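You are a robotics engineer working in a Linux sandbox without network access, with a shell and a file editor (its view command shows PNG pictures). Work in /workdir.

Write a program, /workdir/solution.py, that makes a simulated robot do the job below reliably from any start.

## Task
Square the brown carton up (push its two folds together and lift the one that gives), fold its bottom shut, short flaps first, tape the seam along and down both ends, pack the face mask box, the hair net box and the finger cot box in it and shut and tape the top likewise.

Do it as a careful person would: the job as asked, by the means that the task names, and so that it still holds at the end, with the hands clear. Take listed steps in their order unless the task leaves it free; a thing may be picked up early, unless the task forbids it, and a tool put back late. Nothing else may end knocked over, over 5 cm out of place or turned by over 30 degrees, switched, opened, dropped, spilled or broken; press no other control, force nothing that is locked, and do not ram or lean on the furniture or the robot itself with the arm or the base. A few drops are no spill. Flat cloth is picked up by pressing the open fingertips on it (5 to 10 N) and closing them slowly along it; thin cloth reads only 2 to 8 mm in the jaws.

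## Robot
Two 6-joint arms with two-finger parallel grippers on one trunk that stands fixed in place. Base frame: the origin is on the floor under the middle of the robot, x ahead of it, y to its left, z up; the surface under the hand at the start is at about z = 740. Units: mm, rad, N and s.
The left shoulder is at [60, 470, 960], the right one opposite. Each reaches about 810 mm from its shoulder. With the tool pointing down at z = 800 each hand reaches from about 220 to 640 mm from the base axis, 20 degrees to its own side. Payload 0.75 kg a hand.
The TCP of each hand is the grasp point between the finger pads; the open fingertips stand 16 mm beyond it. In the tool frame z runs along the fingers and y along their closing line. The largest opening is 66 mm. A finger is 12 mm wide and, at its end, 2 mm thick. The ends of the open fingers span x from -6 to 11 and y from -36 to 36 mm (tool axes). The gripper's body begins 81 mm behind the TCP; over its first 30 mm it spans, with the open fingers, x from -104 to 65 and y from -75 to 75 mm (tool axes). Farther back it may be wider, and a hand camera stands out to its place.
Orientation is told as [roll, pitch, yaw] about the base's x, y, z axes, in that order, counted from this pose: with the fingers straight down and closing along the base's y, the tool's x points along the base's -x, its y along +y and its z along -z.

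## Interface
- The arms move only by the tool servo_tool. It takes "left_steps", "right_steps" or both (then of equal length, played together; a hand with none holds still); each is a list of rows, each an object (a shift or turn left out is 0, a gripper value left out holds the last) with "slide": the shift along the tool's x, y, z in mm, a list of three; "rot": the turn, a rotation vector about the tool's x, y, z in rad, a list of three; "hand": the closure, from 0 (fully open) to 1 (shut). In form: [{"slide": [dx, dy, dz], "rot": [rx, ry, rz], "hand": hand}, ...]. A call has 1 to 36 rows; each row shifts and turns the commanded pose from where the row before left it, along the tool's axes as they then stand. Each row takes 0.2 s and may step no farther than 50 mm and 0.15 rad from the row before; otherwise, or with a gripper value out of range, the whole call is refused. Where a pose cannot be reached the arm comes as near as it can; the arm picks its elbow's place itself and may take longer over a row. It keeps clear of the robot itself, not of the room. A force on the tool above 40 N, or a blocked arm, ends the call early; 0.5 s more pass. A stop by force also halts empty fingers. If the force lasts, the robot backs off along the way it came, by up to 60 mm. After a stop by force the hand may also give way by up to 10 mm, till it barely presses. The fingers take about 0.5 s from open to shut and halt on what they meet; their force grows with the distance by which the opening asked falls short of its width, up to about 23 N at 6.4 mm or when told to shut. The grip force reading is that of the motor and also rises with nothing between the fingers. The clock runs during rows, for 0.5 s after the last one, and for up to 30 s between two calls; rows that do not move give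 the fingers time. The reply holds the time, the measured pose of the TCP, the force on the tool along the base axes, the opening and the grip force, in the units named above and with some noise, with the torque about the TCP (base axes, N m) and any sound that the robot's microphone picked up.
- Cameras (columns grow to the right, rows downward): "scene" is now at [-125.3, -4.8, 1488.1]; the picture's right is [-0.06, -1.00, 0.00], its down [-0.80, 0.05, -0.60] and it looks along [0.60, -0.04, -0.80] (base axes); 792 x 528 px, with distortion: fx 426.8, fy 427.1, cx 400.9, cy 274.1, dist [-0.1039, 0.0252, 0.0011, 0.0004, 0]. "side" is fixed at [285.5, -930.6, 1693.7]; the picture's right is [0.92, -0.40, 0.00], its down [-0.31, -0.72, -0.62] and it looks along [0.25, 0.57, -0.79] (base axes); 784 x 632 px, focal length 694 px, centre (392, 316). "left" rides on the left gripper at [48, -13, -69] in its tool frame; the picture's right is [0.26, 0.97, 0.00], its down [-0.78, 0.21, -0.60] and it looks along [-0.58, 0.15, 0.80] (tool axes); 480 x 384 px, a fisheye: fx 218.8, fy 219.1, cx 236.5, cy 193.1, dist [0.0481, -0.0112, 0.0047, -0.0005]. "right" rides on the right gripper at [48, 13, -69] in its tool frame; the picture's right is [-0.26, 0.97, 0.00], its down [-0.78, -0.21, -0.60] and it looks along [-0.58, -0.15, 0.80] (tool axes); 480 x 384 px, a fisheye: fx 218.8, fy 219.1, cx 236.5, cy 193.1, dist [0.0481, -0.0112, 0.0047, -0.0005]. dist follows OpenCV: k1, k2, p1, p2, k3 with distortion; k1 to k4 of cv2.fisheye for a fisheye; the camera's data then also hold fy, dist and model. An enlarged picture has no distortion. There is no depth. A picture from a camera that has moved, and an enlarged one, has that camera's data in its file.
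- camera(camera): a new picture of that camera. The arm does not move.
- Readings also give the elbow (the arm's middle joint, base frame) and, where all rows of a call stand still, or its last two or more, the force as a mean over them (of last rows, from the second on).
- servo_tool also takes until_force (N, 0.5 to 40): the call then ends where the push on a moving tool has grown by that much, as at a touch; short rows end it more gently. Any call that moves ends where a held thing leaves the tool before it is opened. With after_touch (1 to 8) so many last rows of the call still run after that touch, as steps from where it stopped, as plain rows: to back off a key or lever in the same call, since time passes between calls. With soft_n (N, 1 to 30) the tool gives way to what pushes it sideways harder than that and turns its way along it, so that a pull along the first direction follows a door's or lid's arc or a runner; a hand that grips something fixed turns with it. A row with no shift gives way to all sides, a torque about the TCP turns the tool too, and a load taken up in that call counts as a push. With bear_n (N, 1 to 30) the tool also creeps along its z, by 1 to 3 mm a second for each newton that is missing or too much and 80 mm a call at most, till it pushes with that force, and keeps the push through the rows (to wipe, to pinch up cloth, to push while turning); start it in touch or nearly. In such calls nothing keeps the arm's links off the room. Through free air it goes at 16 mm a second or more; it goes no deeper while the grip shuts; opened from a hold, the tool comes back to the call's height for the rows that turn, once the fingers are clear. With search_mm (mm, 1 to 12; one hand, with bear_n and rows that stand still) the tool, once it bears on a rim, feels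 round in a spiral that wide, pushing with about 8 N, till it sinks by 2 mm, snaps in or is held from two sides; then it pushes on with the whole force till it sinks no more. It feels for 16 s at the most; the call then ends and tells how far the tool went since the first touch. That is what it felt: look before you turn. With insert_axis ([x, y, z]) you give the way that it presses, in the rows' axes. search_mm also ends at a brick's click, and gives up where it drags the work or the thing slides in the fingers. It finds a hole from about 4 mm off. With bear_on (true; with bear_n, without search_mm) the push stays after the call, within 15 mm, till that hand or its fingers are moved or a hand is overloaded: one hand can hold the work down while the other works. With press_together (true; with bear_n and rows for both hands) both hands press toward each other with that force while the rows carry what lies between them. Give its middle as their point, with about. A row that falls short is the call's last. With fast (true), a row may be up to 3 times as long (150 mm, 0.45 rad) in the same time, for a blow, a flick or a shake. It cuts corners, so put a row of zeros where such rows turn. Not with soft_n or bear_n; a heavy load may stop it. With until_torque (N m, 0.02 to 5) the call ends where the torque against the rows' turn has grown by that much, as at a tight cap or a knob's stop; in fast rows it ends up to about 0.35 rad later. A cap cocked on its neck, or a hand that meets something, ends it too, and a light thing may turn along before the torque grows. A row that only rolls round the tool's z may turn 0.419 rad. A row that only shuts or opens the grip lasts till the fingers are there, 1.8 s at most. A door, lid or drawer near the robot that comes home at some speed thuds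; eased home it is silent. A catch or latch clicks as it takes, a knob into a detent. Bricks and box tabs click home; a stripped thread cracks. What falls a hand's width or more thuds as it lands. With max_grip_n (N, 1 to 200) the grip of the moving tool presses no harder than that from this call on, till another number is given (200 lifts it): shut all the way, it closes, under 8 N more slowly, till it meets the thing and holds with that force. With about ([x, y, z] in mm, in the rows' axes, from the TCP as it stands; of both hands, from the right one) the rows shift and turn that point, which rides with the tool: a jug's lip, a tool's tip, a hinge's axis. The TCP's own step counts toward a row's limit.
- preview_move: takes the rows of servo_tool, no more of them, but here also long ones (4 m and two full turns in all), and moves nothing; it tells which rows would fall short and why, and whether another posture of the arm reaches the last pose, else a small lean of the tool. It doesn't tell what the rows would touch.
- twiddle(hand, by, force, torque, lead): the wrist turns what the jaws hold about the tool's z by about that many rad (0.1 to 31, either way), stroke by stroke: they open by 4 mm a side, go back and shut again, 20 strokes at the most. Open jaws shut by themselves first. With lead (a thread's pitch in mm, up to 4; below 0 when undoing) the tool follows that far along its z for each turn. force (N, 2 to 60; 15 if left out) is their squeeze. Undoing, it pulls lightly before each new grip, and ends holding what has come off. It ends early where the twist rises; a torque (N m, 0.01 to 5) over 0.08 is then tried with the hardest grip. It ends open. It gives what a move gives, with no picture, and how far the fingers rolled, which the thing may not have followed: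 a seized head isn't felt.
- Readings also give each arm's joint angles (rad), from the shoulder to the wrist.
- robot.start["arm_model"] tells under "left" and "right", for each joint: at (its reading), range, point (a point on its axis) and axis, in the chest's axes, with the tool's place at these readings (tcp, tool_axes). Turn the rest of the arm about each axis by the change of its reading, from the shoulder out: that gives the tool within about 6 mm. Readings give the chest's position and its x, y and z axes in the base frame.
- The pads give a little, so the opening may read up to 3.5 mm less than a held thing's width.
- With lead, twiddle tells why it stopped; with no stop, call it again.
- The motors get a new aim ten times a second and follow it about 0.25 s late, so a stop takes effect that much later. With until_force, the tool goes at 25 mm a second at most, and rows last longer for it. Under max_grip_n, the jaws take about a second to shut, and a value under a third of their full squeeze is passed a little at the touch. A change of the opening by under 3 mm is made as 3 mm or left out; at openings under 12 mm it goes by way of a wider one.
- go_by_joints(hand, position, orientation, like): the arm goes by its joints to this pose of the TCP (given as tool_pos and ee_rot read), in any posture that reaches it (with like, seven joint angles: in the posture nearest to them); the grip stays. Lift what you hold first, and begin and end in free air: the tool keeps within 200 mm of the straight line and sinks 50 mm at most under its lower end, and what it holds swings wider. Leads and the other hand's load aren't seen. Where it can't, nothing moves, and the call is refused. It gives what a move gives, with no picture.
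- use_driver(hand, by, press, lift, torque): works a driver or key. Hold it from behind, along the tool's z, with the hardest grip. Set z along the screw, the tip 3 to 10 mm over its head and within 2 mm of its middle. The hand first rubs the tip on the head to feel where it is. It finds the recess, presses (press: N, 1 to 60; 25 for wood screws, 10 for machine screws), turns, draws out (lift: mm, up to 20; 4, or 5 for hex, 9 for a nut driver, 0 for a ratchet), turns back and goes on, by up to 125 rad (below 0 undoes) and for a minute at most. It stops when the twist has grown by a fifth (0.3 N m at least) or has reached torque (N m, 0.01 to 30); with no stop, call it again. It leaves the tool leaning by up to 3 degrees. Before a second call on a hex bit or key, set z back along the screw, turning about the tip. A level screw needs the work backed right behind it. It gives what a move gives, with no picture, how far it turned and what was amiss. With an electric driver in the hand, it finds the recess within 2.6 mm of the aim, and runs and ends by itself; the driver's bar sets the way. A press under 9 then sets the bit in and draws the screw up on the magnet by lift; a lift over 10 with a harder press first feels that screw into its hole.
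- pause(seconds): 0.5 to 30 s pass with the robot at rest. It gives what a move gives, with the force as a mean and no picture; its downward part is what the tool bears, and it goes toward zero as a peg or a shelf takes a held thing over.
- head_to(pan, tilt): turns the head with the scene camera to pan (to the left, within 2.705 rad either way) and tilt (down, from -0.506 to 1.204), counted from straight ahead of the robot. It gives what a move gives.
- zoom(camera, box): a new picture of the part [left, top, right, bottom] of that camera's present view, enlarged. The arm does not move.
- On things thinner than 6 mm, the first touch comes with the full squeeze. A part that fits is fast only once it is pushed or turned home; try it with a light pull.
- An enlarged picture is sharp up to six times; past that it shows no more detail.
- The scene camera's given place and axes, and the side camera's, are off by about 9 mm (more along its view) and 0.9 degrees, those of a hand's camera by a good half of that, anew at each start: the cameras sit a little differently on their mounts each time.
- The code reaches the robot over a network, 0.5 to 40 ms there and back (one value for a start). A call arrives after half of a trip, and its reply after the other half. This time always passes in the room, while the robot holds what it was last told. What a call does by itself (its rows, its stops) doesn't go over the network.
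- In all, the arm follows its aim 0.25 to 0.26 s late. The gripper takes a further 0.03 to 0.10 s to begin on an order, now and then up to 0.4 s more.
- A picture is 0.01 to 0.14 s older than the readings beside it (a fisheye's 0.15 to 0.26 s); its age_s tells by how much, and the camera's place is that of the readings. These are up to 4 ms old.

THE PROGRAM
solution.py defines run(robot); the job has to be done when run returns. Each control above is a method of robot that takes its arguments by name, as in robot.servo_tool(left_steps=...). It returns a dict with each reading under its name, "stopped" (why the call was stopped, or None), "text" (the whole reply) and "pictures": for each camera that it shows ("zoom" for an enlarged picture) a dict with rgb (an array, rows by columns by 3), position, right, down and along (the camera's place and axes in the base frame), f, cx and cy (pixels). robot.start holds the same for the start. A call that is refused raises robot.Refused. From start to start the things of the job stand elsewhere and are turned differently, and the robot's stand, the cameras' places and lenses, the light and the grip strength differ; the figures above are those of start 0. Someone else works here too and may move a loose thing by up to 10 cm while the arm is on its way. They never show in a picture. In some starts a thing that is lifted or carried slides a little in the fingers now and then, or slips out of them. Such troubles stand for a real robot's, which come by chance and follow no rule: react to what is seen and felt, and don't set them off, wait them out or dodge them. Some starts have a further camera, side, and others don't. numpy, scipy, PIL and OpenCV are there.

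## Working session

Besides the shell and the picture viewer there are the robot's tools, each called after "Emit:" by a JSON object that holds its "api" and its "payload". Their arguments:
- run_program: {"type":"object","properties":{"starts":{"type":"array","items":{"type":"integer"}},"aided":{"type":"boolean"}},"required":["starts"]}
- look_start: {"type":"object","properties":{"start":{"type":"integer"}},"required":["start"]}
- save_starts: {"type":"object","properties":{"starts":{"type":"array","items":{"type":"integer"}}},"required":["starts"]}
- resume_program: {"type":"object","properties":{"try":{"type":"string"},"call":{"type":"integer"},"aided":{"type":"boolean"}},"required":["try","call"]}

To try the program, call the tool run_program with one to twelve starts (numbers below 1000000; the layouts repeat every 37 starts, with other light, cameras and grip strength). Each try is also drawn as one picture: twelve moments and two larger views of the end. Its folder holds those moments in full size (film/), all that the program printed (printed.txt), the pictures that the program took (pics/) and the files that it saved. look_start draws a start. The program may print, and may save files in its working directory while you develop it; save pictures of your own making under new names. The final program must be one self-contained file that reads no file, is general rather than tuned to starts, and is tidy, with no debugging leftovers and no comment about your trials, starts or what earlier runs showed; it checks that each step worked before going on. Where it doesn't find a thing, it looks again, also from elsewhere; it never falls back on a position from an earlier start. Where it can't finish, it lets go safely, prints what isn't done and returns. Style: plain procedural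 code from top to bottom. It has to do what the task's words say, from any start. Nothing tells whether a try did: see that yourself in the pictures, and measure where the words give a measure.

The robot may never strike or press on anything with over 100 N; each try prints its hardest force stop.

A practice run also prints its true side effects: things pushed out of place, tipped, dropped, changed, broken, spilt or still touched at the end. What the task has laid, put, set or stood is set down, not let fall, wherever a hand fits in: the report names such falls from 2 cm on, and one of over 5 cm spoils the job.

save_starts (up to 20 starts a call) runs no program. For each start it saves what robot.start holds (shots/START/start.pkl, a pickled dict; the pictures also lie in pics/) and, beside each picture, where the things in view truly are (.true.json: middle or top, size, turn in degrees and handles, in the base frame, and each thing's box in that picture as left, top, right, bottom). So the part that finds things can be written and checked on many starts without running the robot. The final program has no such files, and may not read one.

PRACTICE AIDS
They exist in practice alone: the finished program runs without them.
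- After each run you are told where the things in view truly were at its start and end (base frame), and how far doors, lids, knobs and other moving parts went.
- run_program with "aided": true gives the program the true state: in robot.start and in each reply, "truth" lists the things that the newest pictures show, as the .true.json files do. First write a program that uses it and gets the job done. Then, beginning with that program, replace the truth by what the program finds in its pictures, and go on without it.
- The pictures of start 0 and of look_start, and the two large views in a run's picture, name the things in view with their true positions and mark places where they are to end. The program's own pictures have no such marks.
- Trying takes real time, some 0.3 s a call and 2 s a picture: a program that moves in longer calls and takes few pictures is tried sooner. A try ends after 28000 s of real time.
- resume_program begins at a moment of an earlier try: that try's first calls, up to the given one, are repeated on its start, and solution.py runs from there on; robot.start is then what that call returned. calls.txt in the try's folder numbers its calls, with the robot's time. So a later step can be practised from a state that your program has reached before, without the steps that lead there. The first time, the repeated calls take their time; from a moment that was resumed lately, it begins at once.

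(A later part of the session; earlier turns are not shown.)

```bash
cd /workdir && cat dev/v.py dev/f.py
```

```text
# ---------------------------------------------------------------- pictures

TINTS = {'card': (51, 32, 0.135), 'tape': (58, 11, 0.47), 'red': (0, 22, 0.45),
         'face mask': (224, 20, 0.33), 'hair net': (291, 30, 0.3), 'finger cot': (81, 11, 0.42)}
CORNERS = vec(*[(i, j, k) for i in (-1, 1) for j in (-1, 1) for k in (-1, 1)])


def corners(block):
    return block[0] + CORNERS * block[2] @ block[1]


def project(pic, P):
    """Pixels of base-frame points in a picture."""
    d = (P - pic['position']) @ np.array([pic['right'], pic['down'], pic['along']]).T
    xy, k = d[..., :2] / np.maximum(d[..., 2:], 5), pic.get('dist')
    if pic.get('model') == 'fisheye':
        r = np.linalg.norm(d[..., :2], axis=-1, keepdims=True) + 1e-9
        t = np.arctan2(r, d[..., 2:])
        xy = d[..., :2] / r * t * np.polyval([*k[::-1], 1], t * t)
    elif k is not None:
        xy = xy * np.polyval([k[1], k[0], 1], (xy * xy).sum(-1, keepdims=True))
    return xy * (pic['f'], pic.get('fy', pic['f'])) + (pic['cx'], pic['cy'])


def pixels(rows, columns):
    return np.dstack(np.meshgrid(np.arange(columns), np.arange(rows)))


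def rays(pic, uv):
    """Directions of the pixels of an undistorted picture."""
    return (uv - vec(pic['cx'], pic['cy'])) / pic['f'] @ np.array([pic['right'], pic['down']]) + pic['along']


def on_level(pic, uv, z):
    d = rays(pic, uv)
    return pic['position'] + d * (z - pic['position'][2]) / d[..., 2:]


def moved(pic, x):
    """A camera shifted by x[:3] and turned by x[3:] degrees."""
    R = rotm(np.radians(x[3:]))
    return dict(pic, position=pic['position'] + x[:3], **{k: R @ pic[k] for k in ('right', 'down', 'along')})


def sampled(pic, image, P):
    """An image's values at the points P, of shape (rows, columns, 3); zero outside it."""
    return cv2.remap(image, project(pic, P).astype(np.float32), None, cv2.INTER_LINEAR)


def table_grid(xs, ys, z=TABLE):
    return np.dstack([*np.meshgrid(xs, ys, indexing='ij'), np.full((len(xs), len(ys)), z)])


def table_colour(pic):
    """The colour of the table, which is the palest wide thing in view."""
    rgb = sampled(pic, pic['rgb'], table_grid(np.arange(340, 680, 8), np.arange(-750, 150, 8))).reshape(-1, 3)
    rgb = rgb[rgb[:, 2] > 25]
    return np.median(rgb[rgb[:, 2] >= np.percentile(rgb[:, 2], 80)], axis=0)


def developed(pic, white, spheres):
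    """Adds hue, chroma and lightness against the table, and where the robot doesn't block the view."""
    rgb = cv2.GaussianBlur(pic['rgb'].astype(np.float32), (0, 0), 1.0) / np.float32(white) + 0.05
    u, v = np.log(rgb[..., 0] / rgb[..., 1]), np.log(rgb[..., 1] / rgb[..., 2])
    pic = dict(pic, smooth=cv2.GaussianBlur(np.float32(pic['rgb']), (0, 0), 0.6), hue=np.degrees(np.arctan2(v, u)), chroma=np.hypot(u, v), light=rgb.max(2))
    ahead = on_level(pic, pixels(*u.shape), 865)[..., 0] - 25 * (pic['position'][0] > 0)
    arms = np.uint8(ahead < 180)
    for ball in spheres:
        d = ball[:3] - pic['position']
        if d @ pic['along'] > ball[3]:
            cv2.circle(arms, np.int32(project(pic, ball[:3])), int(pic['f'] * ball[3] * np.linalg.norm(d) / (d @ pic['along']) ** 2), 1, -1)
    grey = np.uint8((pic['light'] < 0.6) & (tinted(pic, 'card') < 0.3) & (pic['chroma'] < 0.3))
    hidden = (arms & cv2.morphologyEx(grey, cv2.MORPH_OPEN, np.ones((5, 5))) > 0) | (pic['rgb'].max(2) == 0)
    pic['clear'] = 1 - cv2.dilate(np.float32(hidden | (ahead < 140)), np.ones((7, 7)))
    return pic


def tinted(pic, *names):
    """How surely each pixel has one of the named colours."""
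    found = 0
    for hue, spread, chroma in (TINTS[name] for name in names):
        near = np.abs((pic['hue'] - hue + 180) % 360 - 180) < spread
        found = np.maximum(found, near * np.clip((pic['chroma'] / chroma - 0.65) / 0.7, 0, 1))
    return np.float32(found)


def face_table():
    """Turns the head to the table and notes the scene camera's data and the table's colour in it."""
    take(S['robot'].head_to(pan=-0.17, tilt=0.9))
    pic = take(S['robot'].camera(camera='scene'))['pictures']['scene']
    S['white']['scene'], S['head'] = table_colour(pic), dict(pic, rgb=pic['rgb'].shape[1::-1])


def look(points):
    """An enlarged picture of the scene camera round the points."""
    u = project(S['head'], points)
    box = np.clip([u.min(0) - 8, u.max(0) + 8], [(0, 0), (60, 60)], [np.subtract(S['head']['rgb'], 60), S['head']['rgb']])
    pic = take(S['robot'].zoom(camera='scene', box=box.ravel().astype(int).tolist()))['pictures']['zoom']
    spheres = np.vstack([balls(h, joints(h), held=False) for h in HANDS]) + vec(0, 0, 0, 22)
    return developed(moved(pic, S['scene']), S['white']['scene'], spheres)


def hand_view(hand):
    """A hand camera's picture without its distortion, centred a little ahead of the fingertips."""
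    raw = take(S['robot'].camera(camera=hand))['pictures'][hand]
    p, R = read_pose(hand)
    A = frame(R @ vec(-0.3, 0, 0.95), y=-R[:, 0])
    pic = dict(position=vec(*raw['position']), right=A[:, 0], down=A[:, 1], along=A[:, 2], f=250.0, cx=352.0, cy=192.0)
    pic['rgb'] = sampled(raw, raw['rgb'], pic['position'] + rays(pic, pixels(448, 704)))
    fingers = np.vstack([np.linspace((2, s * (width(hand) / 2 + 1), 13, 9), (-2, s * (width(hand) / 2 + 15), -40, 22), 12) for s in (-1, 1)])
    fingers[:, :3] = p + fingers[:, :3] @ R.T
    if hand not in S['white']:
        S['white'][hand] = table_colour(raw)
    other = HANDS[hand == 'left']
    return developed(pic, S['white'][hand], np.vstack([fingers, balls(other, joints(other), held=False) + vec(0, 0, 0, 10)]))


def hand_camera_error(hand, q, pic, mount, bias):
    """The shift and turn of a hand's camera, at the joint readings q, that come from its mount and the joints' offsets."""
    (p0, R0), (p, R) = tool_at(hand, q), tool_at(hand, q + bias)
    return p + R @ (R0.T @ (pic['position'] - p0) + mount[:3]) - pic['position'], R @ rotm(np.radians(mount[3:])) @ R0.T


def hand_look(hand):
    pic = hand_view(hand)
    shift, R = hand_camera_error(hand, joints(hand) - S['bias'][hand], pic, S['mount'][hand], S['bias'][hand])
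    return moved(pic, np.r_[shift, np.degrees(rotv(R))])


# ---------------------------------------------------------------- fitting shapes to pictures

def rim(shapes, covers):
    """Points on the outline of convex shapes, each given by its corners' pixels, where no cover hides it.
    Each point is told by two corners and its share of the way between them; the outward normals follow."""
    U, starts = np.vstack(shapes + covers), np.cumsum([0] + [len(u) for u in shapes + covers])
    hulls = [k + cv2.convexHull(np.float32(u), returnPoints=False).ravel() for k, u in zip(starts, shapes + covers)]
    normals = [(U[np.roll(h, -1)] - U[h]) @ vec((0, -1), (1, 0)) for h in hulls]
    rows = [(i, j, (k + 0.5) / count, *unit(n)) for h, normal in zip(hulls[:len(shapes)], normals) for i, j, n in zip(h, np.roll(h, -1), normal)
            for count in [min(80, int(np.linalg.norm(n) / 6 + 0.6))] for k in range(count)]
    i, j, t, n = (part.squeeze() for part in np.hsplit(np.array(rows + [(0, 0, 0, 0, 0)] * 2), [1, 2, 3]))
    i, j, t = i.astype(int), j.astype(int), t[:, None]
    keep = n.any(1)
    for k, (h, normal) in enumerate(zip(hulls, normals)):
        for out in (0.2, 4) if k < len(shapes) else (-5, 5):
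            keep &= ((U[i] + (U[j] - U[i]) * t + n * out) @ normal.T > (U[h] * normal).sum(1)).any(1)
    return i[keep], j[keep], t[keep], n[keep]


def edges(pic, seen, u, n, reach):
    """How far from each pixel u along its normal the seen patch ends (nan if it doesn't), and whether the view is clear there."""
    def along(image, steps):
        return cv2.remap(image, np.float32(u[:, None] + n[:, None] * steps[..., None]), None, cv2.INTER_LINEAR)

    w = 3 + reach // 6
    s = np.arange(-reach - w, reach + w + 1)
    total, hidden = np.cumsum(along(seen, s), 1), np.cumsum(1 - along(pic['clear'], s), 1)
    clear = hidden[:, 2 * w:] - hidden[:, :-2 * w] < 0.5
    step = (2 * total[:, w:-w] - total[:, :-2 * w] - total[:, 2 * w:]) / w * clear
    best = (step * (1 - 0.4 * np.abs(s[w:-w]) / reach)).argmax(1)
    fine = (best - reach + 0.5)[:, None] + np.arange(-4.5, 5.6, 0.5)
    rgb = along(pic['smooth'], fine)
    rise = np.maximum(np.diff((rgb * (rgb[:, -1:] - rgb[:, :1])).sum(2)), 1e-4)[:, 4:-4] ** 3
    off = (rise * (fine[:, 4:-5] + 0.25)).sum(1) / rise.sum(1)
    return np.where(step[np.arange(len(u)), best] > 0.4, off, np.nan), clear[:, reach]


def fit(pic, seen, draw, x0, spread, reaches=(24, 12, 6, 3), covers=lambda x: []):
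    """Changes x till the shapes draw(x) have the outline of what is seen; spread tells how far each number may be off.
    Returns x, the weight matrix of what the picture tells about it, and the share of the outline that disagrees."""
    x, spread = vec(*x0), vec(*spread)
    for reach in np.repeat(reaches, 2):
        i, j, t, n = rim(draw(x), covers(x))
        if len(i) < 12:
            return x, np.zeros((len(x), len(x))), 1.0
        U = np.array([np.vstack(draw(x + d)) for d in np.vstack([x * 0, np.diag(spread / 100)])])
        u = U[:, i] + (U[:, j] - U[:, i]) * t
        off, clear = edges(pic, seen, u[0], n, reach)
        J, found, off, change = ((u[1:] - u[0]) * n).sum(2).T * 100, np.isfinite(off), np.nan_to_num(off), x * 0
        for scale in (reach, reach / 2, reach / 4, reach / 4):
            left = off - J @ change
            trust = found / (1 + (left / scale) ** 2) ** 2 / (4 + reach)
            weight = J.T * trust @ J
            change = np.linalg.solve(weight + np.eye(len(x)), J.T * trust @ off - (x - x0) / spread)
        x += change * spread
    return x, weight / np.outer(spread, spread), 1 - (found & (np.abs(left) < 3.5)).sum() / ((clear | found).sum() + 3)


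def seek(pic, seen, draw, x0, z, yaws):
    """The shift along the table and the turn, of x0's first three numbers, that best lay draw(x) over what is seen."""
    small, tried = cv2.resize((seen - 0.3) * pic['clear'], None, fx=0.2, fy=0.2, interpolation=cv2.INTER_AREA), []
    h, w = small.shape
    for yaw in yaws:
        x, shape = vec(*x0[:2], x0[2] + yaw, *x0[3:]), np.zeros_like(small)
        for u in draw(x):
            cv2.fillConvexPoly(shape, cv2.convexHull(np.int32(u * 1.6 - 3)), 1, shift=3)
        _, best, _, at = cv2.minMaxLoc(cv2.matchTemplate(np.pad(small, ((h // 2,), (w // 2,))), shape, cv2.TM_CCORR))
        x[:2] = on_level(pic, project(pic, vec(*x[:2], z)) + (at - vec(w // 2, h // 2)) * 5, z)[:2]
        tried.append((best * (1 - abs(yaw) / 4000), x))
    return max(tried, key=lambda t: t[0])[1]


def drawn(pic, solids):
    return [project(pic, P) for P in solids]

# ---------------------------------------------------------------- finding things

WHOLE_TABLE = vec(*[(x, y, z) for x in (170, 720) for y in (-800, 420) for z in (TABLE, TABLE + 60)])
BOXES = {'face mask': vec(115, 52, 42), 'hair net': vec(105, 50, 38), 'finger cot': vec(90, 46, 34)}


def level(d):
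    return np.column_stack([d, np.cross(Z, d), Z])


def carton_solids(c, e, across, shear, upper, lower):
    """Walls and flaps round a middle. The flaps' angles go left, right, front, back; the upper ones lie toward e x across."""
    up, d, solids = np.cross(e, across), e * cos(shear) + across * sin(shear), []
    walls = ((-d, -e * 120, 85, 47), (d, e * 120, 85, 47), (e, -d * 85, 120, 51), (-e, d * 85, 120, 51))
    for (along, mid, length, half), *folds in zip(walls, upper, lower):
        out = np.cross(along, up)
        mid = c + mid + out * 1.75
        solids.append(corners(slab(mid, [along, up, out], (length, half, 1.75))))
        for end, deg in zip((up, -up), folds):
            flap = end * cos(deg) - out * sin(deg)
            solids.append(corners(slab(mid + end * half + flap * 43, [along, flap, end * sin(deg) + out * cos(deg)], (length - 3, 43, 1.75))))
    return solids


def lying_solids(x, y, yaw, shear=2, creased=0):
    return carton_solids(vec(x, y, TABLE + 3.5 + 85 * sin(shear)), heading(yaw), Z, shear, (creased, 0, 0, 0), (0, 0, 0, 0))


def standing_solids(z, x, y, yaw, shear, *upper):
    """The carton with its middle at the height z, standing on its flaps or on its shut bottom."""
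    return carton_solids(vec(x, y, z), heading(yaw), heading(yaw + 90), shear, upper, [90 * (z == UPRIGHT)] * 4)


def gun_solids(hub, axes):
    roll = vec(*[(55 * cos(d), 55 * sin(d), w) for d in range(0, 360, 15) for w in (-24, 25)])
    handle = vec(*[(u, -27 + v * i, w * j) for u in (-187, -57) for v, w in ((12, 12), (8, 16)) for i in (-1, 1) for j in (-1, 1)])
    return [hub + P @ axes.T for P in (roll, handle)]


def gun_covers(hub, axes):
    """The run of tape from the roll to the roller, and the side plate; they hide parts of the roll."""
    strand = vec(*[(u, v, w) for u, v in ((44, 32), (97, -60), (105, -30)) for w in (-24, 25)])
    plate = vec(*[(u, v, w) for u, v in ((-69, 12), (36, 12), (115, -58), (104, -69), (-69, -44)) for w in (-29, -26)])
    return [hub + P @ axes.T for P in (strand, plate)]


def box_block(name, x, y, yaw, foot=TABLE + 4):
    return upright((x, y, foot + BOXES[name][2] / 2), heading(yaw), BOXES[name] / 2)


def tray_block(x, y, yaw):
    return upright((x, y, TABLE + 5.5), heading(yaw), (85, 145, 5.5))


def card_in(pic):
    return np.maximum(tinted(pic, 'card') - tinted(pic, 'tape'), 0)


def gun_in(pic):
    return cv2.morphologyEx(tinted(pic, 'red', 'tape'), cv2.MORPH_CLOSE, np.ones((7, 7)))


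def tray_in(pic):
    return np.maximum(np.float32(pic['light'] < 0.55), tinted(pic, *BOXES))


def box_in(pic, name):
    """The hull of the largest patch of a box's colour, bridging its white labels."""
    near = on_level(pic, pixels(*pic['hue'].shape), TABLE + 40)[..., 0] < 740
    colour = cv2.morphologyEx(np.uint8((tinted(pic, name) > 0.4) & near), cv2.MORPH_OPEN, np.ones((2, 2)))
    gap = max(3, int(0.4 * math.sqrt(colour.sum())))
    count, patch = cv2.connectedComponents(cv2.dilate(colour, np.ones((gap, gap))))
    mask = np.zeros(colour.shape, np.float32)
    if count > 1:
        cv2.fillConvexPoly(mask, cv2.convexHull(cv2.findNonZero(colour * (patch == np.bincount(patch[colour > 0]).argmax()))), 1)
    return mask


def around(solids, mm):
    return np.vstack([P + vec(i, j, 0) * mm for P in solids for i in (-1, 1) for j in (-1, 1)])


def viewpoints(hand, c, count):
    """Joint angles, as unlike each other as can be, from which a hand's camera looks at a point of the table."""
    other = HANDS[hand == 'left']
    rng, there, found = np.random.default_rng(len(S['place'])), balls(other, S['q'][other]), [S['q'][hand]]
    for _ in range(4000):
        camera = c + unit(rng.normal(0, 1, 3) + Z * 1.3 + homeward(hand, c) * 0.4) * rng.uniform(330, 480)
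        R = frame(c - camera, y=rng.normal(0, 1, 3)) @ turn(Y, 12)
        q = arm_joints(hand, camera - R @ vec(48, 0, -69), R)
        if margin(q) > 0.15 and q[2] < 2.3 and q[4] > 0.3 and abs(q[3]) < 1.5 and abs(q[5]) < 2.2 and camera[2] > TABLE + 240 and camera[0] > 200:
            if clearance(balls(hand, q), there) > 60:
                found.append(q)
    found, chosen = np.array(found), [S['q'][hand]]
    for _ in range(count):
        chosen.append(found[np.linalg.norm((found[:, None] - chosen) * vec(2, 2, 2, 1.5, 2, 0.7), axis=2).min(1).argmax()])
    way = [chosen.pop(0)]
    while chosen:
        way.append(chosen.pop(int(np.argmin([np.abs(q - way[-1]).max() for q in chosen]))))
    return way[1:]


def locate(name, solids, seen_in, spread=(), rest=(), covers=lambda x: [], free=HANDS, hand=None):
    """Fits solids(x), where x begins with a place and a turn on the table, to a picture of a thing. It looks where the thing last was,
    then over the whole table with the free hands out of the way, then with their cameras."""
    known = name in S['place']
    x0 = np.r_[S['place'].get(name, (420, -150, 0)), rest]
    for eye in [hand] * known + ['wide'] + list(free):
        if eye == 'wide':
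            park(*free)
            hand, known, pic = None, False, look(WHOLE_TABLE)
        elif eye and not known:
            travel(eye, viewpoints(eye, vec(*x0[:2], TABLE), 1)[0], rest=3)
        if eye != 'wide':
            pic = hand_look(eye) if eye else look(around(solids(x0), 110))
        x = x0
        for yaws in [range(-24, 25, 8)] if known else [range(-180, 180, 20), range(-180, 180, 10)]:
            x = seek(pic, seen_in(pic), lambda x: drawn(pic, solids(x)), x, np.mean(solids(x0)[0][:, 2]), yaws)
        if eye not in HANDS:
            pic = look(around(solids(x), 25))
        x, weight, bad = fit(pic, seen_in(pic), lambda x: drawn(pic, solids(x)), x, (20, 20, 6, *spread), covers=lambda x: drawn(pic, covers(x)))
        doubt = np.sqrt(np.diag(np.linalg.inv(weight + np.diag(vec(20, 20, 6, *spread) ** -2)))); seen_note(name, eye, pic, solids(x), seen_in, x, bad, doubt)
        if bad < 0.5 and doubt[:2].max() < 3:
            S['place'][name], S['picture'] = x[:3], pic
            return x
    raise Failed('the %s cannot be seen' % name)


def find_flat(**options):
    """The middle and the long direction of the flat carton; its short upper wall lies at the near end of that direction."""
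    new = 'carton' not in S['place']
    x = locate('carton', lambda x: lying_solids(*x), card_in, **options)
    c, e = vec(*x[:2], TABLE), heading(x[2])
    if new:
        across = np.outer(np.r_[60:130:4, -130:-60:4], np.cross(Z, e))[:, None]
        slots = [sampled(S['picture'], S['picture']['light'], c + Z * 12 + across + np.outer(np.arange(-14, 15) + s, e)) for s in (-35, 35)]
        dips = [np.mean(np.median(slot, 1) - slot.min(1)) for slot in slots]
        if dips[1] > dips[0]:
            S['place']['carton'] = x + Z * 180
            return find_flat(**options)
    S['things']['carton'] = upright(c, e, (207, 137, 14))
    return c, e


def find_tube():
    """The middle and the long direction of the lying tube, and the angle of its short walls to the table."""
    x = locate('carton', lambda x: lying_solids(*x), card_in, (8, 12), (85, 42))
    c, e = vec(*x[:2], TABLE + 3.5 + 85 * sin(x[3])), heading(x[2])
    S['things']['carton'] = upright(c, e, (125 + 85 * abs(cos(x[3])), 137, 90))
    return c, e, x[3]


def find_standing(z, flaps, **options):
    """The middle and the long direction of the standing carton, the angle between its walls, and how far its flaps are folded."""
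    x = locate('carton', lambda x: standing_solids(z, *x), card_in, (5, 8, 8, 4, 4), (88, *flaps), **options)
    return vec(*x[:2], z), heading(x[2]), x[3], x[4:]


def lying_gun(place):
    return vec(*place[:2], TABLE + 29), level(heading(place[2]))


def gun_blocks(place):
    hub, u, v = lying_gun(place)[0], heading(place[2]), heading(place[2] + 90)
    return {'gun': upright(hub, u, (52, 52, 27)), 'gun handle': upright(hub - u * 120 - v * 27, u, (67, 12, 17)),
            'gun nose': upright(hub + u * 85 - v * 42, u, (32, 27, 27))}


def find_gun(**options):
    """The hub of the lying gun and the direction from its handle to its nose."""
    x = locate('tape gun', lambda x: gun_solids(*lying_gun(x)), gun_in, covers=lambda x: gun_covers(*lying_gun(x))[:1], **options)
    S['things'].update(gun_blocks(x))
    return lying_gun(x)[0], heading(x[2])


def find_box(name, **options):
    x = locate(name + ' box', lambda x: [corners(box_block(name, *x))], lambda pic: box_in(pic, name), **options)
    S['things'][name] = box_block(name, *x)
    return S['things'][name][0], heading(x[2])


def find_things():
    """Notes where the gun, the boxes and their tray are."""
    find_gun()
    boxes = [find_box(name) for name in BOXES]
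    x = np.r_[np.mean([b[0] for b in boxes], 0)[:2], azimuth(boxes[1][1])]
    pic = look(around([corners(tray_block(*x))], 50))
    fitted, _, bad = fit(pic, tray_in(pic), lambda x: drawn(pic, [corners(tray_block(*x))]), x, (25, 25, 8), (48, 24, 12, 6)); seen_note('tray', None, pic, [corners(tray_block(*fitted))], tray_in, fitted, bad, fitted - x)
    S['things']['tray'] = tray_block(*(fitted if bad < 0.5 else x))
    S['things'].pop('clutter', None)


def hovering(find, hover, hand=None, free=HANDS):
    """Finds a thing and brings the hands over it, again if it has been moved meanwhile. A named hand's camera has the last word."""
    at = find(free=free)
    for _ in range(5):
        hover(*at)
        before, stood, at = at, np.hstack(list(S['q'].values())), find(free=free, hand=hand)
        if np.linalg.norm(at[0] - before[0]) + 100 * np.linalg.norm(at[1] - before[1]) < (20 if hand else 7):
            if np.any(stood != np.hstack(list(S['q'].values()))):
                hover(*before)
            return at if hand else before
    raise Failed('a thing does not stay where it is')
```

```bash
cd /workdir && cat dev/cal.py dev/s1.py
```

```text
# ---------------------------------------------------------------- calibration

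def camera_error(view, x):
    """How a camera must be moved to see the flat carton where it was taken to lie, given the errors x of robot and carton."""
    hand, q, pic, flat, batch = view
    shift, R = x[:3], rotm(np.radians(x[3:6]))
    if hand:
        mount, bias = x[6:30].reshape(2, 2, 6)[HANDS.index(hand)]
        shift, R = hand_camera_error(hand, q, pic, mount, np.radians(bias))
    dx, dy, yaw = x[30 + 3 * batch:][:3]
    back, arm = turn(Z, -yaw), pic['position'] - vec(*flat[:2], 0)
    return np.r_[back @ (arm + shift - vec(dx, dy, 0)) - arm, np.degrees(rotv(back @ R))]


def adjust(views):
    """Finds the scene camera's error, and each arm's camera error and joint offsets, that explain all views of the flat carton."""
    spread = np.r_[[6.5] * 3, [0.55] * 3, np.tile([4, 4, 6] + [0.35] * 3 + [0.8] * 3 + [2.5] * 3, 2), np.tile([30, 30, 5], views[-1][4] + 1)]
    x = spread * 0
    for reaches, leeway in (((48, 24, 12, 6), 20), ((12, 6, 3), 8), ((3,), 8)):
        sightings = []
        for view in views:
            pic, solids = view[2], lying_solids(*view[3])
            seen, weight, bad = fit(pic, card_in(pic), lambda d: drawn(moved(pic, d), solids), camera_error(view, x),
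                                    np.repeat((leeway, leeway / 5), 3), reaches)
            doubt = np.linalg.inv(weight + np.eye(6) * 1e-4) + np.diag([0.3] * 3 + [0.005] * 3)
            if bad < 0.3:
                sightings.append((view, seen, np.linalg.cholesky(np.linalg.inv(doubt)).T))
        if min(sum(s[0][0] == h for s in sightings) for h in HANDS) < 3:
            return None

        def misfit(x):
            off = np.array([weight @ (camera_error(view, x) - seen) for view, seen, weight in sightings])
            size = (off * off).sum(1, keepdims=True) / 4 + 1e-9
            return np.r_[x / spread / 2, (off * np.sqrt(np.log1p(size) / size)).ravel()]

        x = least_squares(misfit, x, x_scale=spread, ftol=1e-4).x
    cal_note(x, views, sightings, misfit)
    return x


def survey(views):
    """Adds views of the flat carton from all three cameras to the earlier ones, and calibrates arms and cameras by them."""
    for _ in range(3):
        c, e = find_flat()
        flat, batch = S['place']['carton'], views[-1][4] + 1 if views else 0
        new = [(None, None, moved(S['picture'], -S['scene']), flat, batch)]
        for h in HANDS:
            for q in viewpoints(h, c, 7):
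                travel(h, q, grip=66, rest=3, pace=0.12)
                pic = hand_view(h)
                new.append((h, joints(h) - S['bias'][h], pic, flat, batch))
            park(h)
        c2, e2 = find_flat()
        x = adjust(views + new) if np.linalg.norm(c2 - c) + 200 * np.linalg.norm(e2 - e) < 5 else None
        if x is not None:
            views += new
            S['scene'] = x[:6]
            for h, (mount, bias) in zip(HANDS, x[6:30].reshape(2, 2, 6)):
                S['q'][h] = S['q'][h] + np.radians(bias) - S['bias'][h]
                S['mount'][h], S['bias'][h] = mount, np.radians(bias)
            return
    raise Failed('the cameras cannot be calibrated')

# ---------------------------------------------------------------- choosing where to work

NOTHING = np.zeros(3)


def place_change(a, b):
    """The shift and the shorter turn, in degrees, from one place on the table to another."""
    return vec(b[0] - a[0], b[1] - a[1], (b[2] - a[2] + 180) % 360 - 180)


def footprint(c, e, half):
    """Points on the table along the sides of an oblong, as balls without size."""
    rim = vec(*[(i, j, 0) for t in np.linspace(-1, 1, 15) for s in (-1, 1) for i, j in ((t, s), (s, t))]) * (*half, 0)
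    return np.column_stack([vec(*c[:2], TABLE + 9) + rim @ level(e).T, np.zeros(len(rim))])


def room_for(c, e, half):
    """How far an oblong on the table stays from the other things on it."""
    return gap_to(footprint(c, e, half), [(p, A, h + Z * 30) for name, (p, A, h) in S['things'].items() if name not in ('carton', *FIXED)])


def on_table(pic, points):
    """Whether the points lie on the table's top, which is paler than the floor beyond its edges."""
    patches = vec(*points)[:, None] * vec(1, 1, 0) + Z * TABLE + CORNERS * vec(8, 25, 0) * np.linspace(0.5, 1, 8)[:, None]
    return bool((np.median(sampled(pic, pic['light'], patches), 1) > 0.56).all())


def best_of(places, cost, merit):
    """The place with the highest merit, which is 1 at most, less its cost."""
    best = (-99, None)
    for place in sorted(places, key=cost):
        if 1 - cost(place) <= best[0]:
            break
        value = 1
        for part in merit(place):
            value = min(value, part)
            if value - cost(place) <= best[0]:
                break
        best = max(best, (value - cost(place), place), key=lambda b: b[0])
    return best[1]


def work_place(table):
    """Where the standing carton is within both arms' reach, on the table and clear of the tray."""
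    def cost(place):
        return (((vec(*place) - (365, -195, -65)) / (110, 90, 14)) ** 2).sum()

    def merit(place):
        c, e = vec(*place[:2], UPRIGHT), heading(place[2])
        yield 1 if on_table(table, [c - X * 62]) else -9
        yield (room_for(c, e, (128, 93)) + 4) / 24
        yield ease('left', [squeeze('left', lean(-e, 82), c + Z * 24, e, gap) for gap in (0, 45)], 0)[0]

    x, y, yaw = best_of([(x, y, yaw) for x in range(325, 470, 10) for y in range(-275, -130, 10) for yaw in range(-74, -55, 3)], cost, merit); plan_note('work', (x, y, yaw), cost, merit)
    return vec(x, y, 0), heading(yaw)


def squaring_place(table, flat, c2, e2):
    """Where the flat carton is best squared up, which may be where it lies, and how far it is to slide along as it opens."""
    def cost(place):
        away = np.linalg.norm(place_change(flat, place) * (1, 1, 3))
        return (((vec(*place) - (385, -200, -85, 65)) / (350, 250, 70, 120)) ** 2).sum() + (away > 0) * (0.12 + away / 2000)

    def merit(place):
        c, e = vec(*place[:2], TABLE), heading(place[2])
        fold, shift, tube = c - e * 205, place[3], c + e * (place[3] - 85) + Z * 88.5
        yield 1 if on_table(table, [c + e * s - X * 45 for s in (-170, 170)]) and c[0] - 137 * abs(e[1]) - 205 * abs(e[0]) > 190 else -9
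        yield (room_for(c, e, (207, 137)) + 12) / 24
        yield ease('left', squaring_poses('left', fold, e, shift), 0)[0]
        yield ease('right', squaring_poses('right', fold, e, shift)[:2], 0)[0]
        yield ease('right', squaring_poses('right', fold, e, shift)[2:], 66)[0]
        yield ease('left', creasing_poses(tube, e), 0)[0]
        for h in HANDS:
            yield best_roll(h, standing_rolls(h), standing_stations(tube, e, 86, c2, e2)[::2])[0]

    places = [tuple(flat)] + [(x, y, yaw) for x in range(330, 530, 20) for y in range(-330, -90, 15) for yaw in range(-112, -55, 8)]
    best = best_of([(*place, shift) for place in places for shift in (65, 85, 105)], cost, merit); plan_note('square', best, cost, merit)
    return best[:3], best[3]


# ---------------------------------------------------------------- squaring up and standing

def drag_way(start, goal):
    """Places through which the flat carton can slide to its goal without meeting anything."""
    goal = start + place_change(start, goal)

    def room(a, b):
        return min(room_for(x, heading(x[2]), (207, 137)) for x in np.linspace(a, b, 12)[1:])

    rng = np.random.default_rng(0)
    ways = [[goal]] + [[start + (goal - start) * rng.random() + rng.normal(0, 1, 3) * (45, 45, 12), goal] for _ in range(120)]
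    enough = min(15, room(start, start), room(goal, goal))
    return max(ways, key=lambda way: min(enough, *map(room, [start] + way, way)) - np.abs(np.diff([start] + way, axis=0) * (1, 1, 3)).sum() / 100 - len(way))


def drag(goal):
    """Slides the flat carton toward a place under the right fingertips; or, if it is there, turns it under those of both hands."""
    def on(hand, x, z):
        p = vec(*x[:2], TABLE + z) + heading(x[2]) * spots[hand]
        return reaching(hand, p, np.interp(math.hypot(p[0] - 60, p[1] - 470), (630, 750), (0, 40)) * (hand == 'left'))

    def play(places, z, **options):
        move(**{h: [on(h, x, z) for x in places] for h in spots}, **options)

    change = place_change(S['place']['carton'], goal)
    turning = np.linalg.norm(change[:2]) < max(12, 2 * abs(change[2])) and abs(change[2]) > 2.5
    spots = {'left': -180, 'right': 130} if turning else {'right': 20}
    hovering(find_flat, lambda c, e: [travel(h, on(h, S['place']['carton'], 60), grip=0) for h in spots])
    start = S['place']['carton']
    way = [start + np.clip(change, (-15, -15, -35), (15, 15, 35))] if turning else drag_way(start, vec(*goal[:2], start[2]))
    play([start], 22)
    play([start], 8, step=5, rest=1, push={h: -Z * 5 for h in spots})
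    for x, x2 in zip([start] + way, way):
        lead = {h: unit(on(h, x2, 0)[0] - on(h, x, 0)[0]) * 2 - Z * 5 for h in spots}
        play([x], 8, push=lead)
        play(np.linspace(x, x2, 6), 8, step=12, spin=0.06, rest=2)
    play(way[-1:], 16, rest=1, push={h: NOTHING for h in spots})
    play(way[-1:], 70)
    S['place']['carton'], S['things']['carton'] = way[-1], upright((*way[-1][:2], TABLE), heading(way[-1][2]), (207, 137, 14))
    park(*spots)


def lay_out(table, c2, e2):
    """Slides the flat carton till it lies well for squaring up; returns how far it is to slide along as it opens."""
    for _ in range(10):
        find_flat()
        goal, shift = squaring_place(table, S['place']['carton'], c2, e2)
        if np.abs(place_change(S['place']['carton'], goal) / (6, 6, 2.5)).max() < 1:
            break
        drag(goal)
    return shift


def slant(e, deg):
    """Tool axes with the fingers pointing down and, by deg, toward e; the jaws close along e."""
    return frame(e * sin(deg) - Z * cos(deg), x=np.cross(e, Z))


def stopping(fold, e, s, z, deg):
    """The left hand's pose with its shut fingertips s beyond the left fold and z above the table."""
    return tip(fold + e * (s - 2) + Z * z, slant(e, deg))


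def hooking(fold, e, s, z, half=33):
    """The right hand's pose with its outer fingertip, half from the TCP, s beyond the left fold and z above the table."""
    R = slant(e, -10)
    return tip(fold + e * s + Z * z, R, (2.5, half * np.sign(R[:, 1] @ e), 16))


def squaring_poses(hand, fold, e, shift):
    """The outermost poses of a hand in squaring up, from where it hovers."""
    if hand == 'left':
        return [stopping(fold, e, *s) for s in ((-12, 45, 24), (-8, 1, 24), (shift - 2, 1, 44), (shift - 28, 8, 32), (shift - 28, 50, 40), (shift - 60, 100, 40))]
    return [hooking(fold, e, *s) for s in ((428, 45, 0), (428, 0, 0), (418, 11), (shift + 160, 155))]


def touch_table(hand, at):
    """Lowers shut fingertips on the table; returns how much higher than reckoned they stand."""
    go(hand, shifted(at, Z * 8))
    go(hand, shifted(at, -Z * 2), step=4, rest=2, push=-Z * 4)
    p, R = pose(hand)
    go(hand, shifted(at, Z * 35), push=NOTHING)
    return min((p + R @ vec(x, y, 16))[2] for x in (-3.5, 8.5) for y in (-2, 2)) - TABLE


def square_up(shift):
    """Pushes the folds together, lifts the right one till the tube stands square, and keeps hold of it there."""
    def hover(c, e):
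        for h in HANDS:
            enter(h, squaring_poses(h, c - e * 205, e, shift), grip=0)

    def stop(s, z, deg=24):
        return stopping(fold, e, s, z, deg)

    def hook(s, z):
        return hooking(fold, e, s, z + lift)

    def strut(deg, newtons):
        return {'left': e * (newtons * cos(deg) + 1) - Z * 2, 'right': -newtons * (e * cos(deg) + Z * sin(deg))}

    c, e = hovering(find_flat, hover)
    fold = c - e * 205
    lift = touch_table('right', hooking(fold, e, 428, 0, 0)); note('touch %.1f' % lift)
    move([stop(-12, 25)], [hook(420, 35)], grip={'right': 66})
    move([stop(-10, 5)], [hook(418, 15)], step=8)
    move([stop(-8, 1)], [hook(416, 11)], step=3, rest=1, push={'left': -Z * 2})
    settle('right', within=1.0)
    move([stop(0, 1)], [hook(410, 11)], step=3, rest=1)
    move([stop(0, 1)], [hook(410, 11)], rest=2, push=strut(0, 15)); note('pressed', HANDS)
    move([stop(0, 1)], [hook(410, 26)], step=4, rest=2); note('lifted', HANDS)
    last = vec(7, 0, 24)
    for *now, newtons in ((20, 0, 24, 10), (35, 0, 24, 6), (60, shift - 35, 30, 2), (75, shift, 40, 2), (93, shift, 44, 2)):
        way = np.linspace(last, now, 4)[1:]
        move([stop(s - 2 * (d > 35), 1.5, t) for d, s, t in way], [hook(s + 240 + 170 * cos(d), 4.5 + 170 * sin(d)) for d, s, t in way],
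             step=10, push=strut(now[0], newtons))
        last = now; note('arc %d' % now[0], HANDS)
    go('right', aim('right'), rest=1, push=strut(93, 13)['right'])
    go('left', *[stop(shift - s, z, deg) for s, z, deg in ((16, 3, 38), (28, 8, 32), (28, 50, 40), (60, 100, 40))], step=20, push=NOTHING)
    for angles, newtons in (((105,), 6), ((112, 118), 3), ((105, 94), 4)):
        go('right', *[hook(shift + 240 + 170 * cos(d), 4.5 + 170 * sin(d)) for d in angles], step=10, push=-Z * newtons - e); note('over')
    go('right', aim('right'), rest=1, push=-Z * 14)
    return fold + e * (shift + 120) + Z * 88.5, e


def creasing(c, e, deg, off):
    """The left hand's pose with its fingertips off the lying tube's left bottom flap, when that is folded in by deg."""
    a = np.cross(Z, e)
    out, swing = -e * cos(deg) - a * sin(deg), np.interp(deg, (0, 45, 90), (0, 10, 35))
    return tip(c - e * 121.75 - a * 47 + (e * sin(deg) - a * cos(deg)) * 68 + out * off + Z * 15, lean(-e * cos(swing) - a * sin(swing), 75))


def creasing_poses(c, e):
    return [creasing(c, e, *s) for s in ((0, 40), (45, 4), (90, 4))]


def lock_square(c, e):
    """Creases the left bottom flap of the lying tube inward, which keeps the tube from falling flat again."""
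    a = np.cross(Z, e)
    S['things']['carton'], S['place']['carton'] = upright(c, e, (128, 137, 90)), vec(*c[:2], azimuth(e))
    enter('left', creasing_poses(c, e))
    go('left', creasing(c, e, 0, 15))
    go('left', *[creasing(c, e, d, 4) for d in (0, 15, 30, 45)], step=15, push=(e + a) * 2.5)
    go('left', *[creasing(c, e, d, 4) for d in (60, 75, 90)], step=12, rest=2, push=a * 4.5); note('locked', HANDS)
    go('left', *[creasing(c, e, d, 10) for d in (70, 50, 25, 0)], creasing(c, e, 0, 40), step=25, push=NOTHING)
    go('right', shifted(aim('right'), Z * 30), step=8, push=NOTHING)
    go('right', shifted(aim('right'), Z * 40 + e * 60)); note('free')


def squeeze(hand, R, p, e, gap):
    """The pose with a hand's fingertips gap away from its end wall, on the line through p along e."""
    d = e * SIDE[hand]
    return tip(p - d * (123.5 + gap), R, (2.5 + np.clip(R[:, 0] @ d * 30, -6, 6), 0, 16))


def turning_stations(p, e, p2, e2, height):
    """The squeezed line's point and direction, the share of the turn done and the fingers' gap, from before lifting to after setting down."""
    up, up2 = vec(*p[:2], height), vec(*p2[:2], height)
    return [(p, e, 0, 35)] + [(up + (up2 - up) * t, unit(e + (e2 - e) * t), t, 0) for t in np.linspace(0, 1, 13)] + [(p2, e2, 1, 45)]


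def best_roll(hand, rolls, stations):
    """The ease and the first joint angles of the best of a hand's rolls, and that roll; a roll gives the tool's axes along the turn."""
    best = (-99,)
    for roll in rolls:
        if best[0] < 1:
            tried = ease(hand, [squeeze(hand, roll(e, t), p, e, gap) for p, e, t, gap in stations])
            best = best if tried[0] <= best[0] else (*tried, roll)
    return best


def turn_over(rolls, stations):
    """Squeezes the end walls, turns the carton in the air and sets it down."""
    def play(stations, newtons=None, **options):
        way = {h: [squeeze(h, chosen[h](e, t), p, e, gap) for p, e, t, gap in stations] for h in HANDS}
        move(**way, push=None if newtons is None else {h: stations[-1][1] * SIDE[h] * newtons for h in HANDS}, **options)

    (p, e, *_), *air, (p2, e2, *_) = stations
    chosen = {}
    for h in HANDS:
        value, q, chosen[h] = best_roll(h, rolls[h], stations); say('roll %s %d %.2f' % (h, rolls[h].index(chosen[h]), value))
        if q is None:
            raise Failed('the %s arm cannot turn the carton here' % h)
        travel(h, q)
    play([(p, e, 0, 12)])
    settle(*HANDS)
    play([(p, e, 0, 0)], step=5, rest=1); note('near', HANDS)
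    play([(p, e, 0, 0)], 9, rest=2); note('pinch', HANDS)
    play(air[:1], step=15); note('up')
    for k in (1, 5, 9):
        play(air[k:k + 4], 9, step=15, spin=0.1)
    note('rolled', HANDS)
    play([(p2 + Z * 25, e2, 1, 0)], step=15)
    play([(p2 - Z * 2, e2, 1, 0)], step=6, rest=1); note('low', HANDS)
    play([(p2 - Z * 2, e2, 1, 3)], 0, rest=2)
    play([(p2 + Z * 10, e2, 1, 45)], step=10); note('free')


def standing_rolls(hand):
    firsts = (90, 60) if hand == 'left' else (90, 60, 30, 0, -20)
    return [lambda e, t, first=first: turn(e, first - 90 * t) @ lean(-e * SIDE[hand], 90) for first in firsts]


def standing_stations(c, e, shear, c2, e2):
    return turning_stations(c + Z * 40 + e * 40 * cos(shear), e, vec(*c2[:2], BOTTOM_UP) + np.cross(Z, e2) * 40, e2, 955)


def stand_up(c2, e2):
    """Stands the lying tube on its top flaps at the work place."""
    park(*HANDS)
    c, e, shear = find_tube()
    if shear < 70:
        raise Failed('the carton does not stay square')
    move([aim('left')], [aim('right')], grip={'left': 60, 'right': 60})
    turn_over({h: standing_rolls(h) for h in HANDS}, standing_stations(c, e, shear, c2, e2))
    S['things']['carton'], S['place']['carton'] = upright(vec(*c2[:2], BOTTOM_UP), e2, (126, 90, 137)), vec(*c2[:2], azimuth(e2))
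```

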